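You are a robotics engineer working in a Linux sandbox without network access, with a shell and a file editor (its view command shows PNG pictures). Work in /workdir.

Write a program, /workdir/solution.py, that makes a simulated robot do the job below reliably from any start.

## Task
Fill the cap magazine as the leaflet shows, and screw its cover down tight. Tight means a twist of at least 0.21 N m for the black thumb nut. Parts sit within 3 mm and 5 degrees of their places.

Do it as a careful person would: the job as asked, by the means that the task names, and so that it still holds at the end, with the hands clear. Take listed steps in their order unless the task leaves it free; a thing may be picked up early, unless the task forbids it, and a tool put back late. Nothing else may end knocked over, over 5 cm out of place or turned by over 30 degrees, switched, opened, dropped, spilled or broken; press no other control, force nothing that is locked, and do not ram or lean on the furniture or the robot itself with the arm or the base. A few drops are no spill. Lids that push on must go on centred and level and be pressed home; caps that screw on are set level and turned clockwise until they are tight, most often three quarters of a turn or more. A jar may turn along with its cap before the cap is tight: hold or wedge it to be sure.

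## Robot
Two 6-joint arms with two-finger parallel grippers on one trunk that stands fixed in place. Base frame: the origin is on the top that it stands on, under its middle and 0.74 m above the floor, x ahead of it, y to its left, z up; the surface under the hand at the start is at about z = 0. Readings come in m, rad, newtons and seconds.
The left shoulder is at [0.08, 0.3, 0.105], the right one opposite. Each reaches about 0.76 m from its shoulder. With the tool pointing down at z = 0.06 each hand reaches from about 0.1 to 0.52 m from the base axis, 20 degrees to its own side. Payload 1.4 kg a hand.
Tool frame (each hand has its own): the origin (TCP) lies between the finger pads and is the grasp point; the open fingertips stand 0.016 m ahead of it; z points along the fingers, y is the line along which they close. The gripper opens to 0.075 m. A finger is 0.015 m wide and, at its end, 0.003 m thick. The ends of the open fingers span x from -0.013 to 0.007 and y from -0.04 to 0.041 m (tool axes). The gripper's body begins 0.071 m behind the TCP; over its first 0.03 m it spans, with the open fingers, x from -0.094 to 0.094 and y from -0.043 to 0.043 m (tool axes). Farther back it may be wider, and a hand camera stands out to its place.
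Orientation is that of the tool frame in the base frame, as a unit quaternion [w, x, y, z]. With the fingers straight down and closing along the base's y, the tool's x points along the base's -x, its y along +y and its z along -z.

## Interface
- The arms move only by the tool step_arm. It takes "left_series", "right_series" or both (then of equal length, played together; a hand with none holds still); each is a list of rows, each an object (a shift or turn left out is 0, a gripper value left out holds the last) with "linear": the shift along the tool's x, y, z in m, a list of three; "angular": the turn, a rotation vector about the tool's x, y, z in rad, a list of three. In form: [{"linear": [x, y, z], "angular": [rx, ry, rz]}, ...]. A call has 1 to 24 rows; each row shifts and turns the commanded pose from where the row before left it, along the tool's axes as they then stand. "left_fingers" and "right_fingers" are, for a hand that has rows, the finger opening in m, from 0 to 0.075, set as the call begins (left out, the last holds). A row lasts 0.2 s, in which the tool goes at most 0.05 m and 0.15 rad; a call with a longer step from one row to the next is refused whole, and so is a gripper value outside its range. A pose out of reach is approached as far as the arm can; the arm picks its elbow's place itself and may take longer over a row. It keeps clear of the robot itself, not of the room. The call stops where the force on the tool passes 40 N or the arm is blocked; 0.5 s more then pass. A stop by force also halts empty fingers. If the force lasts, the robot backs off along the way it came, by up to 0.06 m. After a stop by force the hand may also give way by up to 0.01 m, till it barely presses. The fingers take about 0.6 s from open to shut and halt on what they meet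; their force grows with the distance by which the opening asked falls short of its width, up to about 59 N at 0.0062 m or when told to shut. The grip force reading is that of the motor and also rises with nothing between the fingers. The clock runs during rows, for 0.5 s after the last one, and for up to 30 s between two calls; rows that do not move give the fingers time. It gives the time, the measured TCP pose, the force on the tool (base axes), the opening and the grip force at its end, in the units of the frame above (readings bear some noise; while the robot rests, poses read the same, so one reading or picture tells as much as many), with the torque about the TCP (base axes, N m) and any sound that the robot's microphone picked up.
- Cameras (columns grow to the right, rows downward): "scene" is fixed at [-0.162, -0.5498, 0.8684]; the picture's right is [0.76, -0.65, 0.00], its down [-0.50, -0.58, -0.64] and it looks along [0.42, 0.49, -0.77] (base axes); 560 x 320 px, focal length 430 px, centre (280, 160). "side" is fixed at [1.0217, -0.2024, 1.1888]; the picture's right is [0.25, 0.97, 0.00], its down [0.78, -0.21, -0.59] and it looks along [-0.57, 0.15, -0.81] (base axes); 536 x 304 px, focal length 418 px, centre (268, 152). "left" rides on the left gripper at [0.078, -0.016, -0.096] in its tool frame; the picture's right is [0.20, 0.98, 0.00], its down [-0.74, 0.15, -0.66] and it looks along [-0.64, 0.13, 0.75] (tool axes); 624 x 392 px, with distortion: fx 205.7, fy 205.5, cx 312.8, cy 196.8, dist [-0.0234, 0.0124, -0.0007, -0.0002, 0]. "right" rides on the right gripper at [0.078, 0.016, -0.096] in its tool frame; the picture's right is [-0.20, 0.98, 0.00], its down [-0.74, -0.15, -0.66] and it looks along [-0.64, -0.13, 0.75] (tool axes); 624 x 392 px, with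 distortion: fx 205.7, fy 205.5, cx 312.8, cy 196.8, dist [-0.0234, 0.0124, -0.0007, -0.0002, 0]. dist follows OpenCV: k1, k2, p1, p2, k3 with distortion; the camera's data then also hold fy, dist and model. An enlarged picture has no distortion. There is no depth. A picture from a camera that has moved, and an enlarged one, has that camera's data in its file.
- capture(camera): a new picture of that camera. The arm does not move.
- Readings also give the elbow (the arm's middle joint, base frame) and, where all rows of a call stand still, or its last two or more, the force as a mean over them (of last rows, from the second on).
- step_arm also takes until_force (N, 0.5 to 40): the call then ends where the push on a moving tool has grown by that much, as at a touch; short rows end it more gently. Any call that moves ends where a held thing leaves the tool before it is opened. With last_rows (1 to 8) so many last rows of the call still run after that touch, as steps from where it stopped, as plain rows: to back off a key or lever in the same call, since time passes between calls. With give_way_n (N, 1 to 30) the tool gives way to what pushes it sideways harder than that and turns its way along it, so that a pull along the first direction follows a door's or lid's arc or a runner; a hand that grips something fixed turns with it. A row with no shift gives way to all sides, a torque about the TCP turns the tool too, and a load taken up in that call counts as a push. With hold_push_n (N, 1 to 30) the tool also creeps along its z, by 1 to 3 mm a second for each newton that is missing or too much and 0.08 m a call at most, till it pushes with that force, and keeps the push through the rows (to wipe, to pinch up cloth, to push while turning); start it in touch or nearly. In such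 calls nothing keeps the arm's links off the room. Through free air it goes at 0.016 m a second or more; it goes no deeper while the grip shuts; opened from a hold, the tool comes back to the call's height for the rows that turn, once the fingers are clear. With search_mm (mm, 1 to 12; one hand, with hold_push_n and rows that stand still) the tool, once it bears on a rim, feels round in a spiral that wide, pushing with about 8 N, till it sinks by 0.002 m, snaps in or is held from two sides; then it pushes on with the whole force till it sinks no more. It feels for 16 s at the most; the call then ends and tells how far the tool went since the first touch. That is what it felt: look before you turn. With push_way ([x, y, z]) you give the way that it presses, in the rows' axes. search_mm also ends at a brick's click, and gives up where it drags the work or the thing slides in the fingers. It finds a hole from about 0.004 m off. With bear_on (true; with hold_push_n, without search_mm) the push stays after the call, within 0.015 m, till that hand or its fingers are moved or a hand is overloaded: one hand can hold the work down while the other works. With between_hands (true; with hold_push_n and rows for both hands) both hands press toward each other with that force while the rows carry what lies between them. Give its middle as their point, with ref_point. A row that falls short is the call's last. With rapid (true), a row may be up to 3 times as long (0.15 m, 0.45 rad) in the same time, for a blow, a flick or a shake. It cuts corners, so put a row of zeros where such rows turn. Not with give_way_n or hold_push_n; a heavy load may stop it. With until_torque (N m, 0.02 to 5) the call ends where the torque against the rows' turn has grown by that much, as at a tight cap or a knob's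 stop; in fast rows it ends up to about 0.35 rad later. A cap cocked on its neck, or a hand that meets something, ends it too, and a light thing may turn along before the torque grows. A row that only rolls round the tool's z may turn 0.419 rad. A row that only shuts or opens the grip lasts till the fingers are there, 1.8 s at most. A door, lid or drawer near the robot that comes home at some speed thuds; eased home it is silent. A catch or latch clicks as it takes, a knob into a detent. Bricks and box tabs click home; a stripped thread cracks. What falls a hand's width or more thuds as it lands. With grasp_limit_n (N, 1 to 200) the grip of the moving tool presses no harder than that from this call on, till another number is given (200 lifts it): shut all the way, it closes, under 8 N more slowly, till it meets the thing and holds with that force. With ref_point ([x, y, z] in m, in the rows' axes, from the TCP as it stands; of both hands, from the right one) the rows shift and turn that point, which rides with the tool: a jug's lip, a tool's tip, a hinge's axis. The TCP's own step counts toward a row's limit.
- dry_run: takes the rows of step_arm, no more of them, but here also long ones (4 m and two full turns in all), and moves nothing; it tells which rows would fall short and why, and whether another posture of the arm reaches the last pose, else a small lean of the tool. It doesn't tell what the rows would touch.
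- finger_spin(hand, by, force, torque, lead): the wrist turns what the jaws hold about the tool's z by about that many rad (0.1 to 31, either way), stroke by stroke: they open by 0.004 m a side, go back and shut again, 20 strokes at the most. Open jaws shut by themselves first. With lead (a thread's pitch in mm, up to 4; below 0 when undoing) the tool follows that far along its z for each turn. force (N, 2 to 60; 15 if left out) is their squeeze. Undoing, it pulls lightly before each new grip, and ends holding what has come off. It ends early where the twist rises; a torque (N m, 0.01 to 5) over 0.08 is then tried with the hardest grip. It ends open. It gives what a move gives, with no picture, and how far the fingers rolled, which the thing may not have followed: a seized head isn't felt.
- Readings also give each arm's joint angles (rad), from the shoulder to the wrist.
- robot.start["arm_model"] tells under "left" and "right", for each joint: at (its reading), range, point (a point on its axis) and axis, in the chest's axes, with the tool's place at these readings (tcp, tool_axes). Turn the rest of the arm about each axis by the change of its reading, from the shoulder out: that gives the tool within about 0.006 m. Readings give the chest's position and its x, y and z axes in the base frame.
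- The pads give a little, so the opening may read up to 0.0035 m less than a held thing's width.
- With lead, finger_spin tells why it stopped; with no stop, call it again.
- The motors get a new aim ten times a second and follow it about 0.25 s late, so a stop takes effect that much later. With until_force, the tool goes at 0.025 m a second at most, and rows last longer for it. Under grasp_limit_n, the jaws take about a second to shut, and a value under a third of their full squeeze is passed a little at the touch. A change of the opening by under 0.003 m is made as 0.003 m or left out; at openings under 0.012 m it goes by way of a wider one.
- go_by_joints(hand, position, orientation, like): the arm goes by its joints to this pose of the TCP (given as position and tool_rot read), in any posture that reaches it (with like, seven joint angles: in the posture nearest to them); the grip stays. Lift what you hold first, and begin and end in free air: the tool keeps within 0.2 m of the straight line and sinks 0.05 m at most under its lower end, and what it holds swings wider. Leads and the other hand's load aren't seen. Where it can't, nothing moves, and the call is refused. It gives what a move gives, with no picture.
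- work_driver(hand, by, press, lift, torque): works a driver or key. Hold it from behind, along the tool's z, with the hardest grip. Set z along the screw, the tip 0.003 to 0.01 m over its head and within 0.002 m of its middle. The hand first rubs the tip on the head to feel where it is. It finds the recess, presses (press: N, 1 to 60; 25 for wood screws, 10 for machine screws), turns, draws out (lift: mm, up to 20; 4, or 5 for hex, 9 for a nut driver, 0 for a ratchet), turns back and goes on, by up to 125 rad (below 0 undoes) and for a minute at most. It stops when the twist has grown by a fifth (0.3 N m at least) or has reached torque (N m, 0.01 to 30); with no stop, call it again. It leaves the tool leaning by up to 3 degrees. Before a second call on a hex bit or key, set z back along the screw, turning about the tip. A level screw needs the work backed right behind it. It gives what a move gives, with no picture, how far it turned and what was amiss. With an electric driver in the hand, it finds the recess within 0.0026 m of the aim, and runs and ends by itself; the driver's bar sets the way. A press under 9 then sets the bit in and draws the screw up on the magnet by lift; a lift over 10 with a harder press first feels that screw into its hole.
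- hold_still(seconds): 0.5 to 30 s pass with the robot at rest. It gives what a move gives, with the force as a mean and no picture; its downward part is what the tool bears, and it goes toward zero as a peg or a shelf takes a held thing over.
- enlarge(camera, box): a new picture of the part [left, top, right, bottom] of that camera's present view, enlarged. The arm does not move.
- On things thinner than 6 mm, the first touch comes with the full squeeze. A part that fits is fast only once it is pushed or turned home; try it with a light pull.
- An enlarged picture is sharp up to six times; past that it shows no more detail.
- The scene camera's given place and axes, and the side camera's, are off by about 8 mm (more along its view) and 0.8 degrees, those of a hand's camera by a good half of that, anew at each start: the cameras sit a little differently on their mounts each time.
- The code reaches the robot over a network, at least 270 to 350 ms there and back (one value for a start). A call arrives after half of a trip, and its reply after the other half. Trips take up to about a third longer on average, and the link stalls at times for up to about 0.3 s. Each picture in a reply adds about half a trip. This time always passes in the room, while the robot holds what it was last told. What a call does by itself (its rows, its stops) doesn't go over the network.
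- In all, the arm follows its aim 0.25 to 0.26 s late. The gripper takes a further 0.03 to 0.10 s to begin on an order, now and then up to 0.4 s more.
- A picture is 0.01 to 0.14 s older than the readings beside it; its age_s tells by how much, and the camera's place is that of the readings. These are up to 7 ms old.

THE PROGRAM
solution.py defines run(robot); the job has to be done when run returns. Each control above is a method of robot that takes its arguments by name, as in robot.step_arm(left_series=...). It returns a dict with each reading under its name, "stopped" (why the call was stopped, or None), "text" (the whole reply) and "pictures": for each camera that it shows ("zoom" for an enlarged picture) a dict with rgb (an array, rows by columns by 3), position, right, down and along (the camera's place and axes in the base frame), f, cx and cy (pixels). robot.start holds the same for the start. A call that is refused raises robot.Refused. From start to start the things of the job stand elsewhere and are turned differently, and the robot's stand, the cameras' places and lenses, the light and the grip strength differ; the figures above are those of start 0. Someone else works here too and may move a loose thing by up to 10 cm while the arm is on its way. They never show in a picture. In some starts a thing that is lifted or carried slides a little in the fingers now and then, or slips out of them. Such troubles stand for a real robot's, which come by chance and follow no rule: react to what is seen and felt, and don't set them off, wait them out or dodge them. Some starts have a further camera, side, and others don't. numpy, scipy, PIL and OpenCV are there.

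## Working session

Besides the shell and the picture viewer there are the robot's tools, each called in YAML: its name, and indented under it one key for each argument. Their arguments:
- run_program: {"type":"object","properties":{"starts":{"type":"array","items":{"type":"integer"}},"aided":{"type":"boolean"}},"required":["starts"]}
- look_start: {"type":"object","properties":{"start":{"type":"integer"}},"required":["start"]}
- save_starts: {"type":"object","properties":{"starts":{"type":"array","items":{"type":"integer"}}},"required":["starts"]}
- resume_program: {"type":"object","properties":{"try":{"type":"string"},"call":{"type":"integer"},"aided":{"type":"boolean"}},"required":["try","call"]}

Start 0 reads:
t: 0.0
left_position: [0.3973, 0.2966, 0.1184]
left_tool_rot: [-0.01, -0.001, 1.0, -0.002]
left_force: [0.0, -0.9, -0.3]
left_wrist_torque: [0.01, -0.01, 0.04]
left_opening: 0.075
left_gripper_force: 0.1
left_joint angles: [0.007, 0.449, 0.0, 1.304, 1.41, 1.567, 0.009]
left_elbow: [0.194, 0.299, 0.3429]
right_position: [0.3958, -0.2966, 0.1253]
right_tool_rot: [-0.018, 0.006, 1.0, 0.001]
right_force: [0.5, -0.3, 0.6]
right_wrist_torque: [-0.03, 0.0, 0.01]
right_opening: 0.075
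right_gripper_force: 0.0
right_joint angles: [0.007, 0.463, 0.0, 1.26, 1.456, 1.567, 0.019]
right_elbow: [0.1978, -0.299, 0.341]
chest position: [0.0, -0.0, 0.105]
chest axes: [[1.0, 0.0, 0.0], [0.0, 1.0, 0.0], [0.0, 0.0, 1.0]]
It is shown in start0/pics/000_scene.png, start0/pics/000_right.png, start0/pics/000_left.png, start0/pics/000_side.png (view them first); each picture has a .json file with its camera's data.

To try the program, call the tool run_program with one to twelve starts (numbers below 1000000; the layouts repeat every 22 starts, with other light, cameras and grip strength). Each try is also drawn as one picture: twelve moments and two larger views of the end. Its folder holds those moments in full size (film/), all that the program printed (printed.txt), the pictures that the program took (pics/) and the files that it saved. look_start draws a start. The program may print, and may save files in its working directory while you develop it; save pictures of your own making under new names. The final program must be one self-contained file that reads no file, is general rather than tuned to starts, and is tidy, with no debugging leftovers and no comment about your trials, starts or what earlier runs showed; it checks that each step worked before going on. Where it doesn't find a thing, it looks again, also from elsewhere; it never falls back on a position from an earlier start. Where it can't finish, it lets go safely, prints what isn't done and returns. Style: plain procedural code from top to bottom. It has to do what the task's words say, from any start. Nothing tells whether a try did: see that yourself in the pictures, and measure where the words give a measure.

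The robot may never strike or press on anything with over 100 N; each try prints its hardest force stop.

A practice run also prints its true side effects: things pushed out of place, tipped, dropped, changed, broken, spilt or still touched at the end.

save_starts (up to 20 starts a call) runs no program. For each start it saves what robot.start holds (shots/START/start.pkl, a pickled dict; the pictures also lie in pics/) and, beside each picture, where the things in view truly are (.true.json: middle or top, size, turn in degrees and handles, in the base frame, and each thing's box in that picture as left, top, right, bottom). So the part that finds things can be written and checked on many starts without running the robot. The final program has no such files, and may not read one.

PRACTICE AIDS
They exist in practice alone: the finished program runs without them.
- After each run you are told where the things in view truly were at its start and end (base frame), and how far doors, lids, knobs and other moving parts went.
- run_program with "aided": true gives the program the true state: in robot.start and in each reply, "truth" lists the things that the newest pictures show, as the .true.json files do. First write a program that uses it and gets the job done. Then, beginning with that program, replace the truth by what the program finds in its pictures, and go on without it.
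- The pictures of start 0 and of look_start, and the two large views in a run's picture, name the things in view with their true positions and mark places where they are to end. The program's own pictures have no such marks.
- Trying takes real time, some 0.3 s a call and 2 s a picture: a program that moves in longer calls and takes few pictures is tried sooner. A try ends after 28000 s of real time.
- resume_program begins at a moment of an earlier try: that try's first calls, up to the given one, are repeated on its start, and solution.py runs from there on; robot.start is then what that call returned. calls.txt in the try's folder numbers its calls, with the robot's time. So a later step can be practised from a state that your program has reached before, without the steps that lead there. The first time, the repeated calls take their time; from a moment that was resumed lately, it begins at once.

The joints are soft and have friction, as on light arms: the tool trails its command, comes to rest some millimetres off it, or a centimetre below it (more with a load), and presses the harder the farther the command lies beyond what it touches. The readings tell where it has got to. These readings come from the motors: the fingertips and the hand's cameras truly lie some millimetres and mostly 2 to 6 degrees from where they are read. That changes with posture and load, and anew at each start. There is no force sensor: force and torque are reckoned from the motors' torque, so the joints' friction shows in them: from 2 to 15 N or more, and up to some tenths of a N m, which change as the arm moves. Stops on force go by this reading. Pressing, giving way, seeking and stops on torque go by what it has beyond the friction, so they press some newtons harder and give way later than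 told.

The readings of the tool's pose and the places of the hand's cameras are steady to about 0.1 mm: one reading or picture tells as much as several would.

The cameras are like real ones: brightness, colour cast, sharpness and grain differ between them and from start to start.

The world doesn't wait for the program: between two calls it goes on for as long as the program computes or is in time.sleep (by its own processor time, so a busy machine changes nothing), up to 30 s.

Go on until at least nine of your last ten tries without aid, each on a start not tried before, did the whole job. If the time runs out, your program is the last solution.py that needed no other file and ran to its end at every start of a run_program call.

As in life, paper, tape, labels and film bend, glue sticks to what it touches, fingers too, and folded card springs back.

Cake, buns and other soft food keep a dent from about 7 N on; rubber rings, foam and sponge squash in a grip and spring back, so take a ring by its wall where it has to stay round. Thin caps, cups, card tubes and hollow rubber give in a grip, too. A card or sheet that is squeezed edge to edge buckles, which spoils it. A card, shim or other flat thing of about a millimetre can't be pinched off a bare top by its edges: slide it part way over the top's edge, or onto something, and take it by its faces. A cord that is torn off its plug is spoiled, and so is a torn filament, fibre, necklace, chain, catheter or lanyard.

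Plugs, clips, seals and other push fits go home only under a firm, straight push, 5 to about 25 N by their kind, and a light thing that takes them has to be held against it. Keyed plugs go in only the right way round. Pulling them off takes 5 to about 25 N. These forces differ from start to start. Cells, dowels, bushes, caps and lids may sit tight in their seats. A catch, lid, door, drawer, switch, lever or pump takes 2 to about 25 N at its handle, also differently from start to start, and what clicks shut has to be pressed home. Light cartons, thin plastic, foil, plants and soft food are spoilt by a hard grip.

```bash
cd /workdir; ls -laR . | head -60; cat start0/pics/*.json; nproc; free -g; python3 -V
```

```text
.:
total 16
drwxr-xr-x  4 agent agent 4096 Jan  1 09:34 .
drwxr-xr-x 22 root  root  4096 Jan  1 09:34 ..
drwxr-xr-x  2 agent agent 4096 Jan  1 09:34 pics
drwxr-xr-x  3 agent agent 4096 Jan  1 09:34 start0

./pics:
total 8
drwxr-xr-x 2 agent agent 4096 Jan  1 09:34 .
drwxr-xr-x 4 agent agent 4096 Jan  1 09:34 ..

./start0:
total 12
drwxr-xr-x 3 agent agent 4096 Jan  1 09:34 .
drwxr-xr-x 4 agent agent 4096 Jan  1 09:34 ..
drwxr-xr-x 2 agent agent 4096 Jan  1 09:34 pics

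./start0/pics:
total 1288
drwxr-xr-x 2 agent agent   4096 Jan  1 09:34 .
drwxr-xr-x 3 agent agent   4096 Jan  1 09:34 ..
-rw-r--r-- 1 agent agent    278 Jan  1  1970 000_left.json
-rw-r--r-- 1 agent agent 332783 Jan  1  1970 000_left.png
-rw-r--r-- 1 agent agent    280 Jan  1  1970 000_right.json
-rw-r--r-- 1 agent agent 352588 Jan  1  1970 000_right.png
-rw-r--r-- 1 agent agent    196 Jan  1  1970 000_scene.json
-rw-r--r-- 1 agent agent 304229 Jan  1  1970 000_scene.png
-rw-r--r-- 1 agent agent    197 Jan  1  1970 000_side.json
-rw-r--r-- 1 agent agent 294596 Jan  1  1970 000_side.png
{"position": [0.3207, 0.2804, 0.2171], "right": [-0.2026, 0.9793, 0.0005], "down": [0.7513, 0.1551, 0.6415], "along": [0.6281, 0.1304, -0.7672], "f": 205.7, "cx": 312.8, "cy": 196.8, "fy": 205.5, "dist": [-0.0234, 0.0124, -0.0007, -0.0002, 0], "model": "radial", "age_s": 0.039}{"position": [0.3213, -0.2791, 0.2245], "right": [0.217, 0.9762, -0.0045], "down": [0.7594, -0.1659, 0.6291], "along": [0.6134, -0.1399, -0.7774], "f": 205.7, "cx": 312.8, "cy": 196.8, "fy": 205.5, "dist": [-0.0234, 0.0124, -0.0007, -0.0002, 0], "model": "radial", "age_s": 0.018}{"position": [-0.162, -0.5498, 0.8684], "right": [0.7575, -0.6528, 0.0], "down": [-0.5007, -0.581, -0.6416], "along": [0.4188, 0.486, -0.767], "f": 430.5, "cx": 280.0, "cy": 160.0, "age_s": 0.047}{"position": [1.0217, -0.2024, 1.1888], "right": [0.2535, 0.9673, 0.0], "down": [0.783, -0.2052, -0.5873], "along": [-0.5681, 0.1489, -0.8094], "f": 417.6, "cx": 268.0, "cy": 152.0, "age_s": 0.091}2
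               total        used        free      shared  buff/cache   available
Mem:               3           0           3           0           0           3
Swap:              0           0           0
Python 3.13.15
```

View /workdir/start0/pics/000_scene.png

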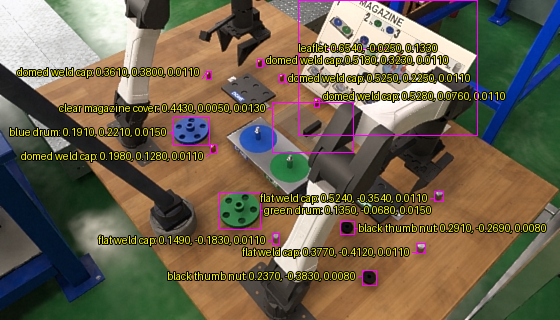

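View /workdir/start0/pics/000_right.png

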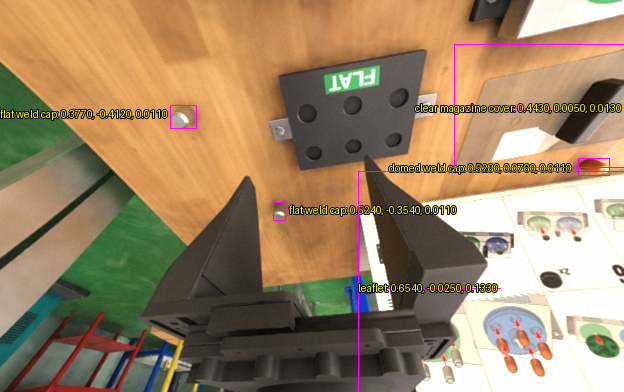

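View /workdir/start0/pics/000_left.png

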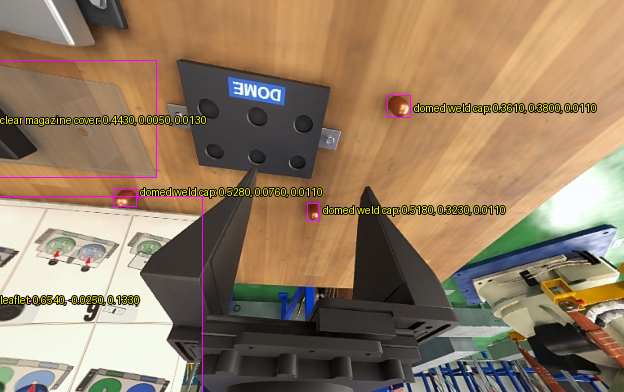

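View /workdir/start0/pics/000_side.png

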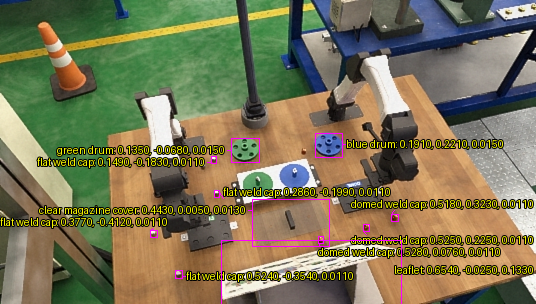

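```bash
cd /workdir; cat > solution.py <<'EOF'
import numpy as np, pickle
from PIL import Image
def run(robot):
    s = robot.start
    for k,v in s.items():
        if k!='pictures': print(k, v)
    robot.enlarge(camera='scene', box=[290,0,490,120])
    robot.enlarge(camera='scene', box=[160,60,360,200])
    robot.enlarge(camera='scene', box=[200,160,400,300])
    robot.enlarge(camera='right', box=[350,170,624,392])
    robot.enlarge(camera='left', box=[0,170,250,392])
    r=robot.enlarge(camera='side', box=[200,120,400,260])
    for k,v in r.items():
        if k!='pictures': print(k, v)
    print({k:{a:b for a,b in v.items() if a!='rgb'} for k,v in r['pictures'].items()})
EOF
```

```text
(no output)
```

run_program:
  starts: [0]
  aided: true

```text
start 0: the program ran to its end; ended at 3 s after 6 calls; force stops 0; side effects: none; picture: runs/001_start0/film.png
truly, at the start (base frame, m): blue drum middle [0.191, 0.221, 0.015], turned 70.0 degrees; domed weld cap middle [0.518, 0.323, 0.011], turned 180.0 degrees; domed weld cap middle [0.525, 0.225, 0.011], turned -154.0 degrees; domed weld cap middle [0.198, 0.128, 0.011], turned 166.0 degrees; domed weld cap middle [0.361, 0.38, 0.011], turned -142.0 degrees; domed weld cap middle [0.528, 0.076, 0.011], turned -11.0 degrees; green drum middle [0.135, -0.068, 0.015], turned -99.0 degrees; flat weld cap middle [0.286, -0.199, 0.011], turned 97.0 degrees; flat weld cap middle [0.377, -0.412, 0.011], turned -137.0 degrees; flat weld cap middle [0.524, -0.354, 0.011], turned 76.0 degrees; flat weld cap middle [0.149, -0.183, 0.011], turned -4.0 degrees; clear magazine cover middle [0.443, 0.005, 0.013], turned -89.0 degrees; black thumb nut middle [0.237, -0.383, 0.008], turned 175.0 degrees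; black thumb nut middle [0.291, -0.269, 0.008], turned 102.0 degrees; leaflet middle [0.654, -0.025, 0.133], turned -90.0 degrees
truly, at the end (base frame, m): blue drum middle [0.191, 0.221, 0.015], turned 70.0 degrees; domed weld cap middle [0.518, 0.323, 0.011], turned 180.0 degrees; domed weld cap middle [0.525, 0.225, 0.011], turned -154.0 degrees; domed weld cap middle [0.198, 0.128, 0.011], turned 166.0 degrees; domed weld cap middle [0.361, 0.38, 0.011], turned -142.0 degrees; domed weld cap middle [0.528, 0.076, 0.011], turned -11.0 degrees; green drum middle [0.135, -0.068, 0.015], turned -99.0 degrees; flat weld cap middle [0.286, -0.199, 0.011], turned 97.0 degrees; flat weld cap middle [0.377, -0.412, 0.011], turned -137.0 degrees; flat weld cap middle [0.524, -0.354, 0.011], turned 76.0 degrees; flat weld cap middle [0.168, -0.224, 0.011], turned -5.0 degrees; flat weld cap middle [0.149, -0.183, 0.011], turned -4.0 degrees; clear magazine cover middle [0.443, 0.005, 0.013], turned -89.0 degrees; black thumb nut middle [0.237, -0.383, 0.008], turned 175.0 degrees; black thumb nut middle [0.291, -0.269, 0.008], turned 102.0 degrees; leaflet middle [0.654, -0.025, 0.133], turned -90.0 degrees
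 0.015], 'size': [0.096, 0.096, 0.03], 'yaw': 70.0, 'tilt': 0, 'foot_top_z': [0.0, 0.03]}, {'name': 'domed weld cap', 'centre': [0.518, 0.323, 0.011], 'size': [0.016, 0.016, 0.023], 'yaw': 180.0, 'tilt': 0, 'foot_top_z': [0.0, 0.023]}, {'name': 'domed weld cap', 'centre': [0.525, 0.225, 0.011], 'size': [0.016, 0.016, 0.023], 'yaw': -154.0, 'tilt': 0, 'foot_top_z': [0.0, 0.023]}, {'name': 'domed weld cap', 'centre': [0.198, 0.128, 0.011], 'size': [0.016, 0.016, 0.023], 'yaw': 166.0, 'tilt': 0, 'foot_top_z': [0.0, 0.023]}, {'name': 'domed weld cap', 'centre': [0.361, 0.38, 0.011], 'size': [0.016, 0.016, 0.023], 'yaw': -142.0, 'tilt': 0, 'foot_top_z': [0.0, 0.023]}, {'name': 'domed weld cap', 'centre': [0.528, 0.076, 0.011], 'size': [0.016, 0.016, 0.023], 'yaw': -11.0, 'tilt': 0, 'foot_top_z': [0.0, 0.023]}, {'name': 'green drum', 'centre': [0.135, -0.068, 0.015], 'size': [0.096, 0.096, 0.03], 'yaw': -99.0, 'tilt': 0, 'foot_top_z': [0.0, 0.03]}, {'name': 'flat weld cap', 'centre': [0.286, -0.199, 0.011], 'size': [0.016, 0.016, 0.023], 'yaw': 97.0, 'tilt': 0, 'foot_top_z': [0.0, 0.023]}, {'name': 'flat weld cap', 'centre': [0.377, -0.412, 0.011], 'size': [0.016, 0.016, 0.023], 'yaw': -137.0, 'tilt': 0, 'foot_top_z': [0.0, 0.023]}, {'name': 'flat weld cap', 'centre': [0.524, -0.354, 0.011], 'size': [0.016, 0.016, 0.023], 'yaw': 76.0, 'tilt': 0, 'foot_top_z': [0.0, 0.023]}, {'name': 'flat weld cap', 'centre': [0.168, -0.224, 0.011], 'size': [0.016, 0.016, 0.023], 'yaw': -5.0, 'tilt': 0, 'foot_top_z': [0.0, 0.023]}, {'name': 'flat weld cap', 'centre': [0.149, -0.183, 0.011], 'size': [0.016, 0.016, 0.023], 'yaw': -4.0, 'tilt': 0, 'foot_top_z': [0.0, 0.023]}, {'name': 'clear magazine cover', 'centre': [0.443, 0.005, 0.013], 'size': [0.23, 0.104, 0.026], 'yaw': -89.0, 'tilt': 0, 'foot_top_z':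 [0.0, 0.026]}, {'name': 'black thumb nut', 'centre': [0.237, -0.383, 0.008], 'size': [0.03, 0.03, 0.015], 'yaw': 175.0, 'tilt': 0, 'foot_top_z': [0.0, 0.015]}, {'name': 'black thumb nut', 'centre': [0.291, -0.269, 0.008], 'size': [0.03, 0.03, 0.015], 'yaw': 102.0, 'tilt': 0, 'foot_top_z': [0.0, 0.015]}, {'name': 'leaflet', 'centre': [0.654, -0.025, 0.133], 'size': [0.42, 0.193, 0.265], 'yaw': -90.0, 'tilt': 0, 'foot_top_z': [0.0, 0.265]}]
{'zoom': {'position': array([ 1.0217, -0.2024,  1.1888]), 'right': array([0.2535, 0.9673, 0.    ]), 'down': array([ 0.783 , -0.2052, -0.5873]), 'along': array([-0.5681,  0.1489, -0.8094]), 'f': 906.8, 'cx': 198.5, 'cy': 69.5, 'age_s': 0.058}}
```

save_starts:
  starts: [0,1,2,3,4,5,6,7,8,9,10]

```text
shots/0: start.pkl, pics/000_scene.true.json, pics/000_right.true.json, pics/000_left.true.json, pics/000_side.true.json
shots/1: start.pkl, pics/000_scene.true.json, pics/000_right.true.json, pics/000_left.true.json, pics/000_side.true.json
shots/2: start.pkl, pics/000_scene.true.json, pics/000_right.true.json, pics/000_left.true.json, pics/000_side.true.json
shots/3: start.pkl, pics/000_scene.true.json, pics/000_right.true.json, pics/000_left.true.json, pics/000_side.true.json
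shots/4: start.pkl, pics/000_scene.true.json, pics/000_right.true.json, pics/000_left.true.json, pics/000_side.true.json
shots/5: start.pkl, pics/000_scene.true.json, pics/000_right.true.json, pics/000_left.true.json, pics/000_side.true.json
shots/6: start.pkl, pics/000_scene.true.json, pics/000_right.true.json, pics/000_left.true.json, pics/000_side.true.json
shots/7: start.pkl, pics/000_scene.true.json, pics/000_right.true.json, pics/000_left.true.json, pics/000_side.true.json
shots/8: start.pkl, pics/000_scene.true.json, pics/000_right.true.json, pics/000_left.true.json, pics/000_side.true.json
shots/9: start.pkl, pics/000_scene.true.json, pics/000_right.true.json, pics/000_left.true.json, pics/000_side.true.json
shots/10: start.pkl, pics/000_scene.true.json, pics/000_right.true.json, pics/000_left.true.json, pics/000_side.true.json
```

```bash
cd /workdir; ls -R runs/001_start0; cat runs/001_start0/calls.txt; cat runs/001_start0/printed.txt | cut -c1-2500; cat shots/0/pics/000_scene.true.json | head -c 1500
```

```text
runs/001_start0:
calls.txt
film
film.png
pics
printed.txt
solution.py

runs/001_start0/film:
00_0s.png
01_0s.png
02_0s.png
03_0s.png
04_0s.png
05_0s.png
06_3s.png
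07_3s.png
08_3s.png
09_3s.png
10_3s.png
11_3s.png

runs/001_start0/pics:
000_left.json
000_left.png
000_right.json
000_right.png
000_scene.json
000_scene.png
000_side.json
000_side.png
001_zoom.json
001_zoom.png
002_zoom.json
002_zoom.png
003_zoom.json
003_zoom.png
004_zoom.json
004_zoom.png
005_zoom.json
005_zoom.png
006_zoom.json
006_zoom.png
1 0.2 s enlarge
2 0.6 s enlarge
3 1.1 s enlarge
4 1.5 s enlarge
5 2.0 s enlarge
6 2.4 s enlarge
stopped None
text t: 0.0
left_position: [0.3973, 0.2966, 0.1184]
left_tool_rot: [-0.01, -0.001, 1.0, -0.002]
left_force: [0.0, -0.9, -0.3]
left_wrist_torque: [0.01, -0.01, 0.04]
left_opening: 0.075
left_gripper_force: 0.1
left_joint angles: [0.007, 0.449, 0.0, 1.304, 1.41, 1.567, 0.009]
left_elbow: [0.194, 0.299, 0.3429]
right_position: [0.3958, -0.2966, 0.1253]
right_tool_rot: [-0.018, 0.006, 1.0, 0.001]
right_force: [0.5, -0.3, 0.6]
right_wrist_torque: [-0.03, 0.0, 0.01]
right_opening: 0.075
right_gripper_force: 0.0
right_joint angles: [0.007, 0.463, 0.0, 1.26, 1.456, 1.567, 0.019]
right_elbow: [0.1978, -0.299, 0.341]
chest position: [0.0, -0.0, 0.105]
chest axes: [[1.0, 0.0, 0.0], [0.0, 1.0, 0.0], [0.0, 0.0, 1.0]]
t 0.0
left_position [0.3973, 0.2966, 0.1184]
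left_tool_rot [-0.01, -0.001, 1.0, -0.002]
left_force [0.0, -0.9, -0.3]
left_wrist_torque [0.01, -0.01, 0.04]
left_opening 0.075
left_gripper_force 0.1
left_joint angles [0.007, 0.449, 0.0, 1.304, 1.41, 1.567, 0.009]
left_elbow [0.194, 0.299, 0.3429]
right_position [0.3958, -0.2966, 0.1253]
right_tool_rot [-0.018, 0.006, 1.0, 0.001]
right_force [0.5, -0.3, 0.6]
right_wrist_torque [-0.03, 0.0, 0.01]
right_opening 0.075
right_gripper_force 0.0
right_joint angles [0.007, 0.463, 0.0, 1.26, 1.456, 1.567, 0.019]
right_elbow [0.1978, -0.299, 0.341]
chest position [0.0, -0.0, 0.105]
chest axes [[1.0, 0.0, 0.0], [0.0, 1.0, 0.0], [0.0, 0.0, 1.0]]
truth [{'name': 'blue drum', 'centre': [0.191, 0.221, 0.015], 'size': [0.096, 0.096, 0.03], 'yaw': 70.0, 'tilt': 0, 'foot_top_z': [0.0, 0.03]}, {'name': 'domed weld cap', 'centre': [0.518, 0.323, 0.011], 'size': [0.016, 0.016, 0.023], 'yaw': 180.0, 'tilt': 0, 'foot_top_z': [0.0, 0.023]}, {'name': 'domed weld cap', 'centre': [0.525, 0.225, 0.011], 'size': [0.016, 0.016, 0.023], 'yaw': -154.0, 'tilt': 0, 'foot_top_z': [0.0, 0.023]}, {'name': 'domed weld cap', 'centre': [0.198, 0.128, 0.011], 'size': [0.016, 0.016, 0.023], 'yaw': 166.0, 'tilt': 0, 'foot_top_z': [0.0, 0.023]}, {'name': 'domed weld cap', 'centre': [0.361, 0.38, 0.011], 'size': [0.016, 0.016, 0.023], 'yaw': -142.0, 'tilt': 0, 'foot_top_z': [0.0, 0.023]}, {'name': 'domed weld cap', 'centre': [0.528, 0.076, 0.011], 'size': [0.016, 0.016, 0.023], 'yaw': -11.0, 'tilt': 0, 'foot_top_z': [0.0, 0.023]}, {'name': 'green drum', 'centre': [0.135, -0.068, 0.015], 'size': [0.096, 0.096, 0.03], 'yaw': -99.0, 'tilt': 0, 'foot_top_z': [0.0, 0.03]}, {'name': 'flat weld cap', 'centre': [0.286, -0.199, 0.011], 'size': [0.016, 0.016, 0.023], 'yaw': 97.0, 'tilt': 0, 'foot_top_z': [0.0, 0.023]}, {'name':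 'flat weld cap', 'centre': [0.377, -0.412, 0.011], 'size': [0.016, 0.016, 0.023], 'yaw': -137.0, 'tilt': 0, 'foot_top_z': [0.0, 0.023]}, {'name': 'flat weld cap', 'centre': [0.524, -0.354, 0.011], 'size': [0.016, 0.016, 0.023], 'yaw': 76.0, 'tilt': 0, 'foot_top_z': [0.0, 0.023]}, {'name': 'flat weld cap', 'centre': [0.149, -0.183, 0.011], 'size': [0.016, 0.016, 0.023], 'yaw': -4.0, 'tilt': 0, 'foot_top_z': [0.0, 0.023]}, {'name': 'clear magazine cover', 'centre': [0.443, 0.005, 0.013], 'size': [0.23, 0.104, 0.026], 'yaw': -89.0, 'tilt': 0, 'foot_top_z': [0.0, 0.026]}, {'name': 'black thumb nut', 'centre': [0.237, -0.383, 0.008], 'size': [0.03, 0.03, 0.015], 'yaw': 175.0, 'tilt': 0, 'foot_top_z': [0.0, 0.015]}, {'name': 'black thumb nut', 'centre': [0.291, -0.269, 0.008], 'size': [0.03, 0.03, 0.015], 'yaw': 102.0, 'tilt': 0, 'foot_top_z': [0.0, 0.015]}, {'name': 'leaflet', 'centre': [0.654, -0.025, 0.133], 'size': [0.42, 0.193, 0.265], 'yaw': -90.0, 'tilt': 0, 'foot_top_z': [0.0, 0.265]}]
arm_model {'left': {'at': [0.00698, 0.4482, 0.0, 1.30463, 1.40953, 1.56643, 0.00838], 'range': [[-2.58309, 3.01942], [-1.53589, 2.05949], [0.0, 0.0], [0.03491, 3.05433], [-1.53589, 1.53589], [0.03491, 3.10669], [-2.05949, 2.05949]], 'point': [[0.06, 0.3, -0.0409], [0.08, 0.2998, 0.0], [0.08, 0.2998, 0.0], [0.1944, 0.299, 0.238], [0.4462, 0.2973, 0.2526], [0.4842, 0.2971, 0.1778], [0.4439, 0.2972, 0.1433]], 'axis': [[0.0, 0.0, -1.0], [0.0069, 1.0, 0.0], [0.0, 0.0, 0.0], [0.0069, 1.0, 0.0], [0.0069, 1.0, 0.0], [0.9998, -0.0069, -0.0208], [0.0208, 0.0042, 0.9998]], 'slides': [False, False, False, False, False, False, False], 'tcp': [0.3972, 0.2966, 0.0133], 'tool_axes': [[-0.9998, -0.0015, 0.0208], [-0.0016, 1.0, -0.0041], [-0.0208, -0.0042, -0.9998]]}, 'right': {'at': [0.00628, 0.46164, 0.0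, 1.26083, 1.45648, 1.568, 0.01868], 'range': [[-2.58309, 3.01942], [-1.53589, 2.05949], [0.0, 0.0], [0.03491, 3.05433], [-1.53589, 1.53589], [0.03491, 3.10669], [-2.05949, 2.05949]], 'point': [[0.06, -0.3, -0.0409], [0.08, -0.2998, 0.0], [0.08, -0.2998, 0.0], [0.1976, -0.2991, 0.2364], [0.4488, -0.2975, 0.2587], [0.4856, -0.2973, 0.1832], [0.4448, -0.2975, 0.1494]], 'axis': [[0.0, 0.0, 1.0], [-0.0063, 1.0, 0.0], [0.0, 0.0, 0.0], [-0.0063, 1.0, 0.0], [-0.0063, 1.0, 0.0], [-0.9993, -0.0063, 0.0374], [-0.0375, 0.0025, -0.9993]], 'slides': [False, False, False, False, False, False, False], 'tcp': [0.3959, -0.2966, 0.0202], 'tool_axes': [[-0.9992, 0.0124, 0.0375], [0.0125, 0.9999, 0.0021], [-0.0375, 0.0025, -0.9993]]}}
stopped None
text 2.17 times; it has an f, cx and cy of its own
2.17 times; it has an f, cx and cy of its own 
truth [{'name': 'blue drum', 'centre': [0.191, 0.221, 0.015], 'size': [0.096, 0.096, 0.03], 'yaw': 70.0, 'tilt': 0, 'foot_top_z': [0.0, 0.03]}, {'name': 'domed weld cap', 'centre': [0.518, 0.323, 0.011], 'size': [0.016, 0.016, 0.023], 'yaw': 180.0, 'tilt': 0, 'foot_top_z': [0.0, 0.023]}, {'name': 'domed weld cap', 'centre': [0.525, 0.225, 0.011], 'size': [0.016, 0.016, 0.023], 'yaw': -154.0, 'tilt': 0, 'foot_top_z': [0.0, 0.023]}, {'name': 'domed weld cap', 'centre': [0.198, 0.128, 0.011], 'size': [0.016, 0.016, 0.023], 'yaw': 166.0, 'tilt': 0, 'foot_top_z': [0.0, 0.023]}, {'name': 'domed weld cap', 'centre': [0.361, 0.38, 0.011], 'size': [0.016, 0.016, 0.023], 'yaw': -142.0, 'tilt': 0, 'foot_top_z': [0.0, 0.023]}, {'name': 'domed weld cap', 'centre': [0.528, 0.076, 0.011], 'size': [0.016, 0.016, 0.023], 'yaw': -11.0, 'tilt': 0, 'foot_top_z': [0.0, 0.023]}, {'name': 'green drum', 'centre': [0.135, -0.068, 0.015], 'size': [0.096, 0.096, 0.03], 'yaw': -99.0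, 'tilt': 0, 'foot_top_z': [0.0, 0.03]}, {'name': 'flat weld cap', 'centre': [0.286, -0.199, 0.011], 'size': [0.016, 0.016, 0.023], 'yaw': 97.0, 'tilt': 0, 'foot_top_z': [0.0, 0.023]}, {'name': 'flat weld cap', 'centre': [0.377, -0.412, 0.011], 'size': [0.016, 0.016, 0.023], 'yaw': -137.0, 'tilt': 0, 'foot_top_z': [0.0, 0.023]}, {'name': 'flat weld cap', 'centre': [0.524, -0.354, 0.011], 'size': [0.016, 0.016, 0.023], 'yaw': 76.0, 'tilt': 0, 'foot_top_z': [0.0, 0.023]}, {'name': 'flat weld cap', 'centre': [0.168, -0.224, 0.011], 'size': [0.016, 0.016, 0.023], 'yaw': -5.0, 'tilt': 0, 'foot_top_z': [0.0, 0.023]}, {'name': 'flat weld cap', 'centre': [0.149, -0.183, 0.011], 'size': [0.016, 0.016, 0.023], 'yaw': -4.0, 'tilt': 0, 'foot_top_z': [0.0, 0.023]}, {'name': 'clear magazine cover', 'centre': [0.443, 0.005, 0.013], 'size': [0.23, 0.104, 0.026], 'yaw': -89.0, 'tilt': 0, 'foot_top_z': [0.0, 0.026]}, {'name': 'black thumb nut', 'centre': [0.237, -0.383, 0.008], 'size': [0.03, 0.03, 0.015], 'yaw': 175.0, 'tilt': 0, 'foot_top_z': [0.0, 0.015]}, {'name': 'black thumb nut', 'centre': [0.291, -0.269, 0.008], 'size': [0.03, 0.03, 0.015], 'yaw': 102.0, 'tilt': 0, 'foot_top_z': [0.0, 0.015]}, {'name': 'leaflet', 'centre': [0.654, -0.025, 0.133], 'size': [0.42, 0.193, 0.265], 'yaw': -90.0, 'tilt': 0, 'foot_top_z': [0.0, 0.265]}]
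{'zoom': {'position': array([ 1.0217, -0.2024,  1.1888]), 'right': array([0.2535, 0.9673, 0.    ]), 'down': array([ 0.783 , -0.2052, -0.5873]), 'along': array([-0.5681,  0.1489, -0.8094]), 'f': 906.8, 'cx': 198.5, 'cy': 69.5, 'age_s': 0.058}}
{"time_s": 0.0, "things": [{"name": "blue drum", "centre": [0.191, 0.221, 0.015], "size": [0.096, 0.096, 0.03], "yaw": 70.0, "tilt": 0, "foot_top_z": [0.0, 0.03], "box": [173, 117, 209, 145]}, {"name": "domed weld cap", "centre": [0.518, 0.323, 0.011], "size": [0.016, 0.016, 0.023], "yaw": 180.0, "tilt": 0, "foot_top_z": [0.0, 0.023], "box": [257, 59, 262, 67]}, {"name": "domed weld cap", "centre": [0.525, 0.225, 0.011], "size": [0.016, 0.016, 0.023], "yaw": -154.0, "tilt": 0, "foot_top_z": [0.0, 0.023], "box": [279, 74, 284, 82]}, {"name": "domed weld cap", "centre": [0.198, 0.128, 0.011], "size": [0.016, 0.016, 0.023], "yaw": 166.0, "tilt": 0, "foot_top_z": [0.0, 0.023], "box": [210, 144, 216, 153]}, {"name": "domed weld cap", "centre": [0.361, 0.38, 0.011], "size": [0.016, 0.016, 0.023], "yaw": -142.0, "tilt": 0, "foot_top_z": [0.0, 0.023], "box": [206, 71, 211, 79]}, {"name": "domed weld cap", "centre": [0.528, 0.076, 0.011], "size": [0.016, 0.016, 0.023], "yaw": -11.0, "tilt": 0, "foot_top_z": [0.0, 0.023], "box": [314, 98, 319, 107]}, {"name": "green drum", "centre": [0.135, -0.068, 0.015], "size": [0.096, 0.096, 0.03], "yaw": -99.0, "tilt": 0, "foot_top_z": [0.0, 0.03], "box": [219, 192, 260, 229]}, {"name": "flat weld cap", "centre": [0.286, -0.199, 0.011], "size": [0.016, 0.016, 0.023], "yaw": 97.0, "tilt": 0, "foot_top_z": [0.0, 0.023]}, {"name": "flat weld cap", "centre": [0.377, -0.412, 0.011], "size": [0.016, 0.016, 0.023], "yaw": -137.0, "tilt": 0, "foot_top_z":
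```

View /workdir/runs/001_start0/film.png

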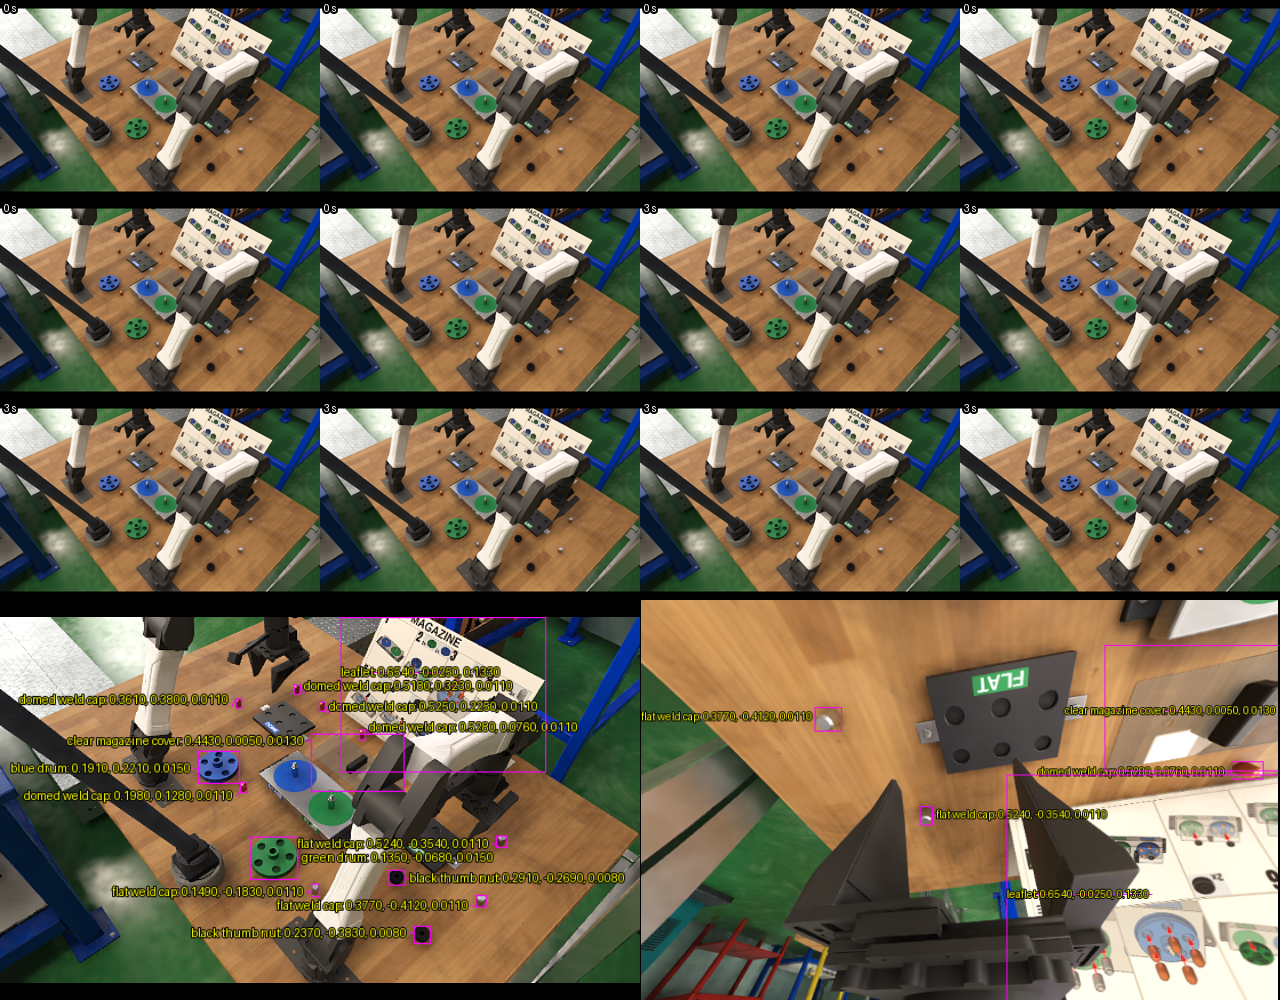

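View /workdir/runs/001_start0/pics/001_zoom.png

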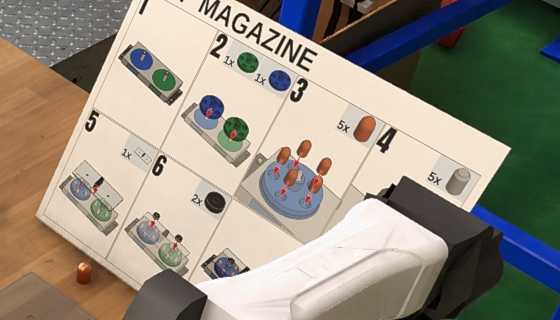

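View /workdir/runs/001_start0/pics/002_zoom.png

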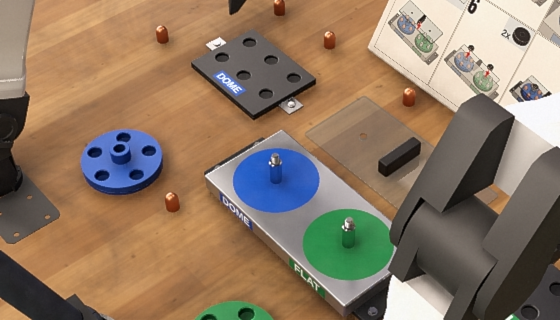

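View /workdir/runs/001_start0/pics/004_zoom.png

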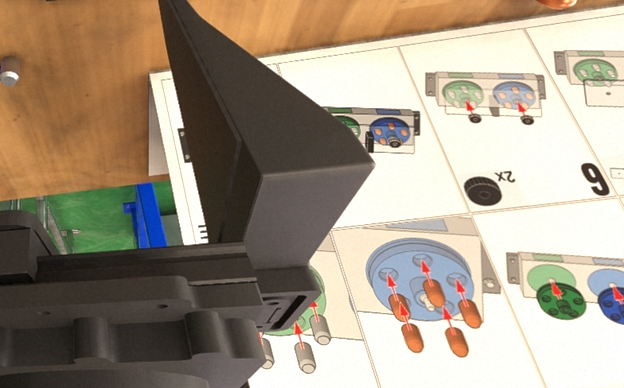

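save_starts:
  starts: [11,12,13,14,15,16,17,18,19,20,21]

```text
shots/11: start.pkl, pics/000_scene.true.json, pics/000_right.true.json, pics/000_left.true.json, pics/000_side.true.json
shots/12: start.pkl, pics/000_scene.true.json, pics/000_right.true.json, pics/000_left.true.json, pics/000_side.true.json
shots/13: start.pkl, pics/000_scene.true.json, pics/000_right.true.json, pics/000_left.true.json, pics/000_side.true.json
shots/14: start.pkl, pics/000_scene.true.json, pics/000_right.true.json, pics/000_left.true.json, pics/000_side.true.json
shots/15: start.pkl, pics/000_scene.true.json, pics/000_right.true.json, pics/000_left.true.json, pics/000_side.true.json
shots/16: start.pkl, pics/000_scene.true.json, pics/000_right.true.json, pics/000_left.true.json, pics/000_side.true.json
shots/17: start.pkl, pics/000_scene.true.json, pics/000_right.true.json, pics/000_left.true.json, pics/000_side.true.json
shots/18: start.pkl, pics/000_scene.true.json, pics/000_right.true.json, pics/000_left.true.json, pics/000_side.true.json
shots/19: start.pkl, pics/000_scene.true.json, pics/000_right.true.json, pics/000_left.true.json, pics/000_side.true.json
shots/20: start.pkl, pics/000_scene.true.json, pics/000_right.true.json, pics/000_left.true.json, pics/000_side.true.json
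shots/21: start.pkl, pics/000_scene.true.json, pics/000_right.true.json, pics/000_left.true.json, pics/000_side.true.json
```

```bash
cd /workdir; cat > /tmp/mont.py <<'EOF'
import pickle, numpy as np, json, glob
from PIL import Image
import sys
ims=[]
for s in range(11):
    d=pickle.load(open(f'shots/{s}/start.pkl','rb'))
    p=d['pictures']
    print(s, list(p.keys()), {k:(v['rgb'].shape, round(v['f'])) for k,v in p.items()}, np.round(p['scene']['position'],3), np.round(p['scene']['along'],2))
    print('   ', d['left_position'], d['right_position'], d['chest position'])
    ims.append(p['scene']['rgb'])
W=max(i.shape[1] for i in ims);H=max(i.shape[0] for i in ims)
M=np.zeros((H*4,W*3,3),np.uint8)
for i,im in enumerate(ims):
    M[(i//3)*H:(i//3)*H+im.shape[0],(i%3)*W:(i%3)*W+im.shape[1]]=im
Image.fromarray(M).save('/tmp/m.png')
EOF
python3 /tmp/mont.py
```

```text
0 ['scene', 'right', 'left', 'side'] {'scene': ((320, 560, 3), 430), 'right': ((392, 624, 3), 206), 'left': ((392, 624, 3), 206), 'side': ((304, 536, 3), 418)} [-0.162 -0.55   0.868] [ 0.42  0.49 -0.77]
    [0.3973, 0.2966, 0.1184] [0.3958, -0.2966, 0.1253] [0.0, -0.0, 0.105]
1 ['scene', 'right', 'left', 'side'] {'scene': ((320, 560, 3), 440), 'right': ((392, 624, 3), 206), 'left': ((392, 624, 3), 206), 'side': ((304, 536, 3), 403)} [-0.204 -0.594  0.838] [ 0.46  0.52 -0.72]
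    [0.3974, 0.2963, 0.1121] [0.3984, -0.2963, 0.1192] [-0.0, -0.0002, 0.1049]
2 ['scene', 'right', 'left', 'side'] {'scene': ((320, 560, 3), 440), 'right': ((392, 624, 3), 206), 'left': ((392, 624, 3), 206), 'side': ((304, 536, 3), 373)} [-0.227  0.469  0.873] [ 0.37 -0.66 -0.65]
    [0.3989, 0.296, 0.1119] [0.1889, -0.6289, 0.118] [-0.0001, -0.0, 0.1048]
3 ['scene', 'right', 'left', 'side'] {'scene': ((320, 560, 3), 405), 'right': ((392, 624, 3), 206), 'left': ((392, 624, 3), 206), 'side': ((304, 536, 3), 418)} [ 0.801 -0.427  0.984] [-0.55  0.12 -0.83]
    [0.3994, 0.2963, 0.1056] [0.3985, -0.2961, 0.1189] [0.0, 0.0001, 0.1049]
4 ['scene', 'right', 'left', 'side'] {'scene': ((320, 560, 3), 354), 'right': ((392, 624, 3), 206), 'left': ((392, 624, 3), 206), 'side': ((304, 536, 3), 336)} [0.022 0.342 0.953] [ 0.21 -0.55 -0.81]
    [0.3981, 0.2967, 0.1124] [0.1884, -0.63, 0.1177] [-0.0001, 0.0002, 0.1049]
5 ['scene', 'right', 'left', 'side'] {'scene': ((320, 560, 3), 409), 'right': ((392, 624, 3), 206), 'left': ((392, 624, 3), 206), 'side': ((304, 536, 3), 418)} [-0.165  0.623  0.849] [ 0.39 -0.56 -0.73]
    [0.398, 0.296, 0.1118] [0.3984, -0.2963, 0.1179] [-0.0, -0.0, 0.105]
6 ['scene', 'right', 'left', 'side'] {'scene': ((320, 560, 3), 406), 'right': ((392, 624, 3), 206), 'left': ((392, 624, 3), 206), 'side': ((304, 536, 3), 418)} [0.945 0.472 0.664] [-0.73 -0.35 -0.59]
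    [0.3991, 0.2966, 0.1087] [0.3985, -0.2966, 0.119] [0.0001, -0.0001, 0.1048]
7 ['scene', 'right', 'left', 'side'] {'scene': ((320, 560, 3), 402), 'right': ((392, 624, 3), 206), 'left': ((392, 624, 3), 206), 'side': ((304, 536, 3), 330)} [-0.144 -0.529  0.767] [ 0.39  0.6  -0.7 ]
    [0.3946, 0.2966, 0.1231] [0.3958, -0.2972, 0.1262] [-0.0002, 0.0001, 0.105]
8 ['scene', 'right', 'left', 'side'] {'scene': ((320, 560, 3), 440), 'right': ((392, 624, 3), 206), 'left': ((392, 624, 3), 206), 'side': ((304, 536, 3), 418)} [0.498 0.965 0.42 ] [-0.23 -0.89 -0.39]
    [0.3979, 0.2961, 0.115] [0.3963, -0.2961, 0.1218] [0.0, -0.0, 0.105]
9 ['scene', 'right', 'left', 'side'] {'scene': ((320, 560, 3), 359), 'right': ((392, 624, 3), 206), 'left': ((392, 624, 3), 206), 'side': ((304, 536, 3), 418)} [ 0.947 -0.158  0.741] [-0.74  0.11 -0.66]
    [0.3989, 0.2963, 0.1119] [0.3989, -0.2972, 0.1186] [0.0, -0.0001, 0.105]
10 ['scene', 'right', 'left', 'side'] {'scene': ((320, 560, 3), 424), 'right': ((392, 624, 3), 206), 'left': ((392, 624, 3), 206), 'side': ((304, 536, 3), 418)} [-0.443 -0.53   0.757] [ 0.57  0.56 -0.6 ]
    [0.3978, 0.2962, 0.112] [0.3991, -0.2967, 0.1181] [-0.0001, 0.0, 0.105]
```

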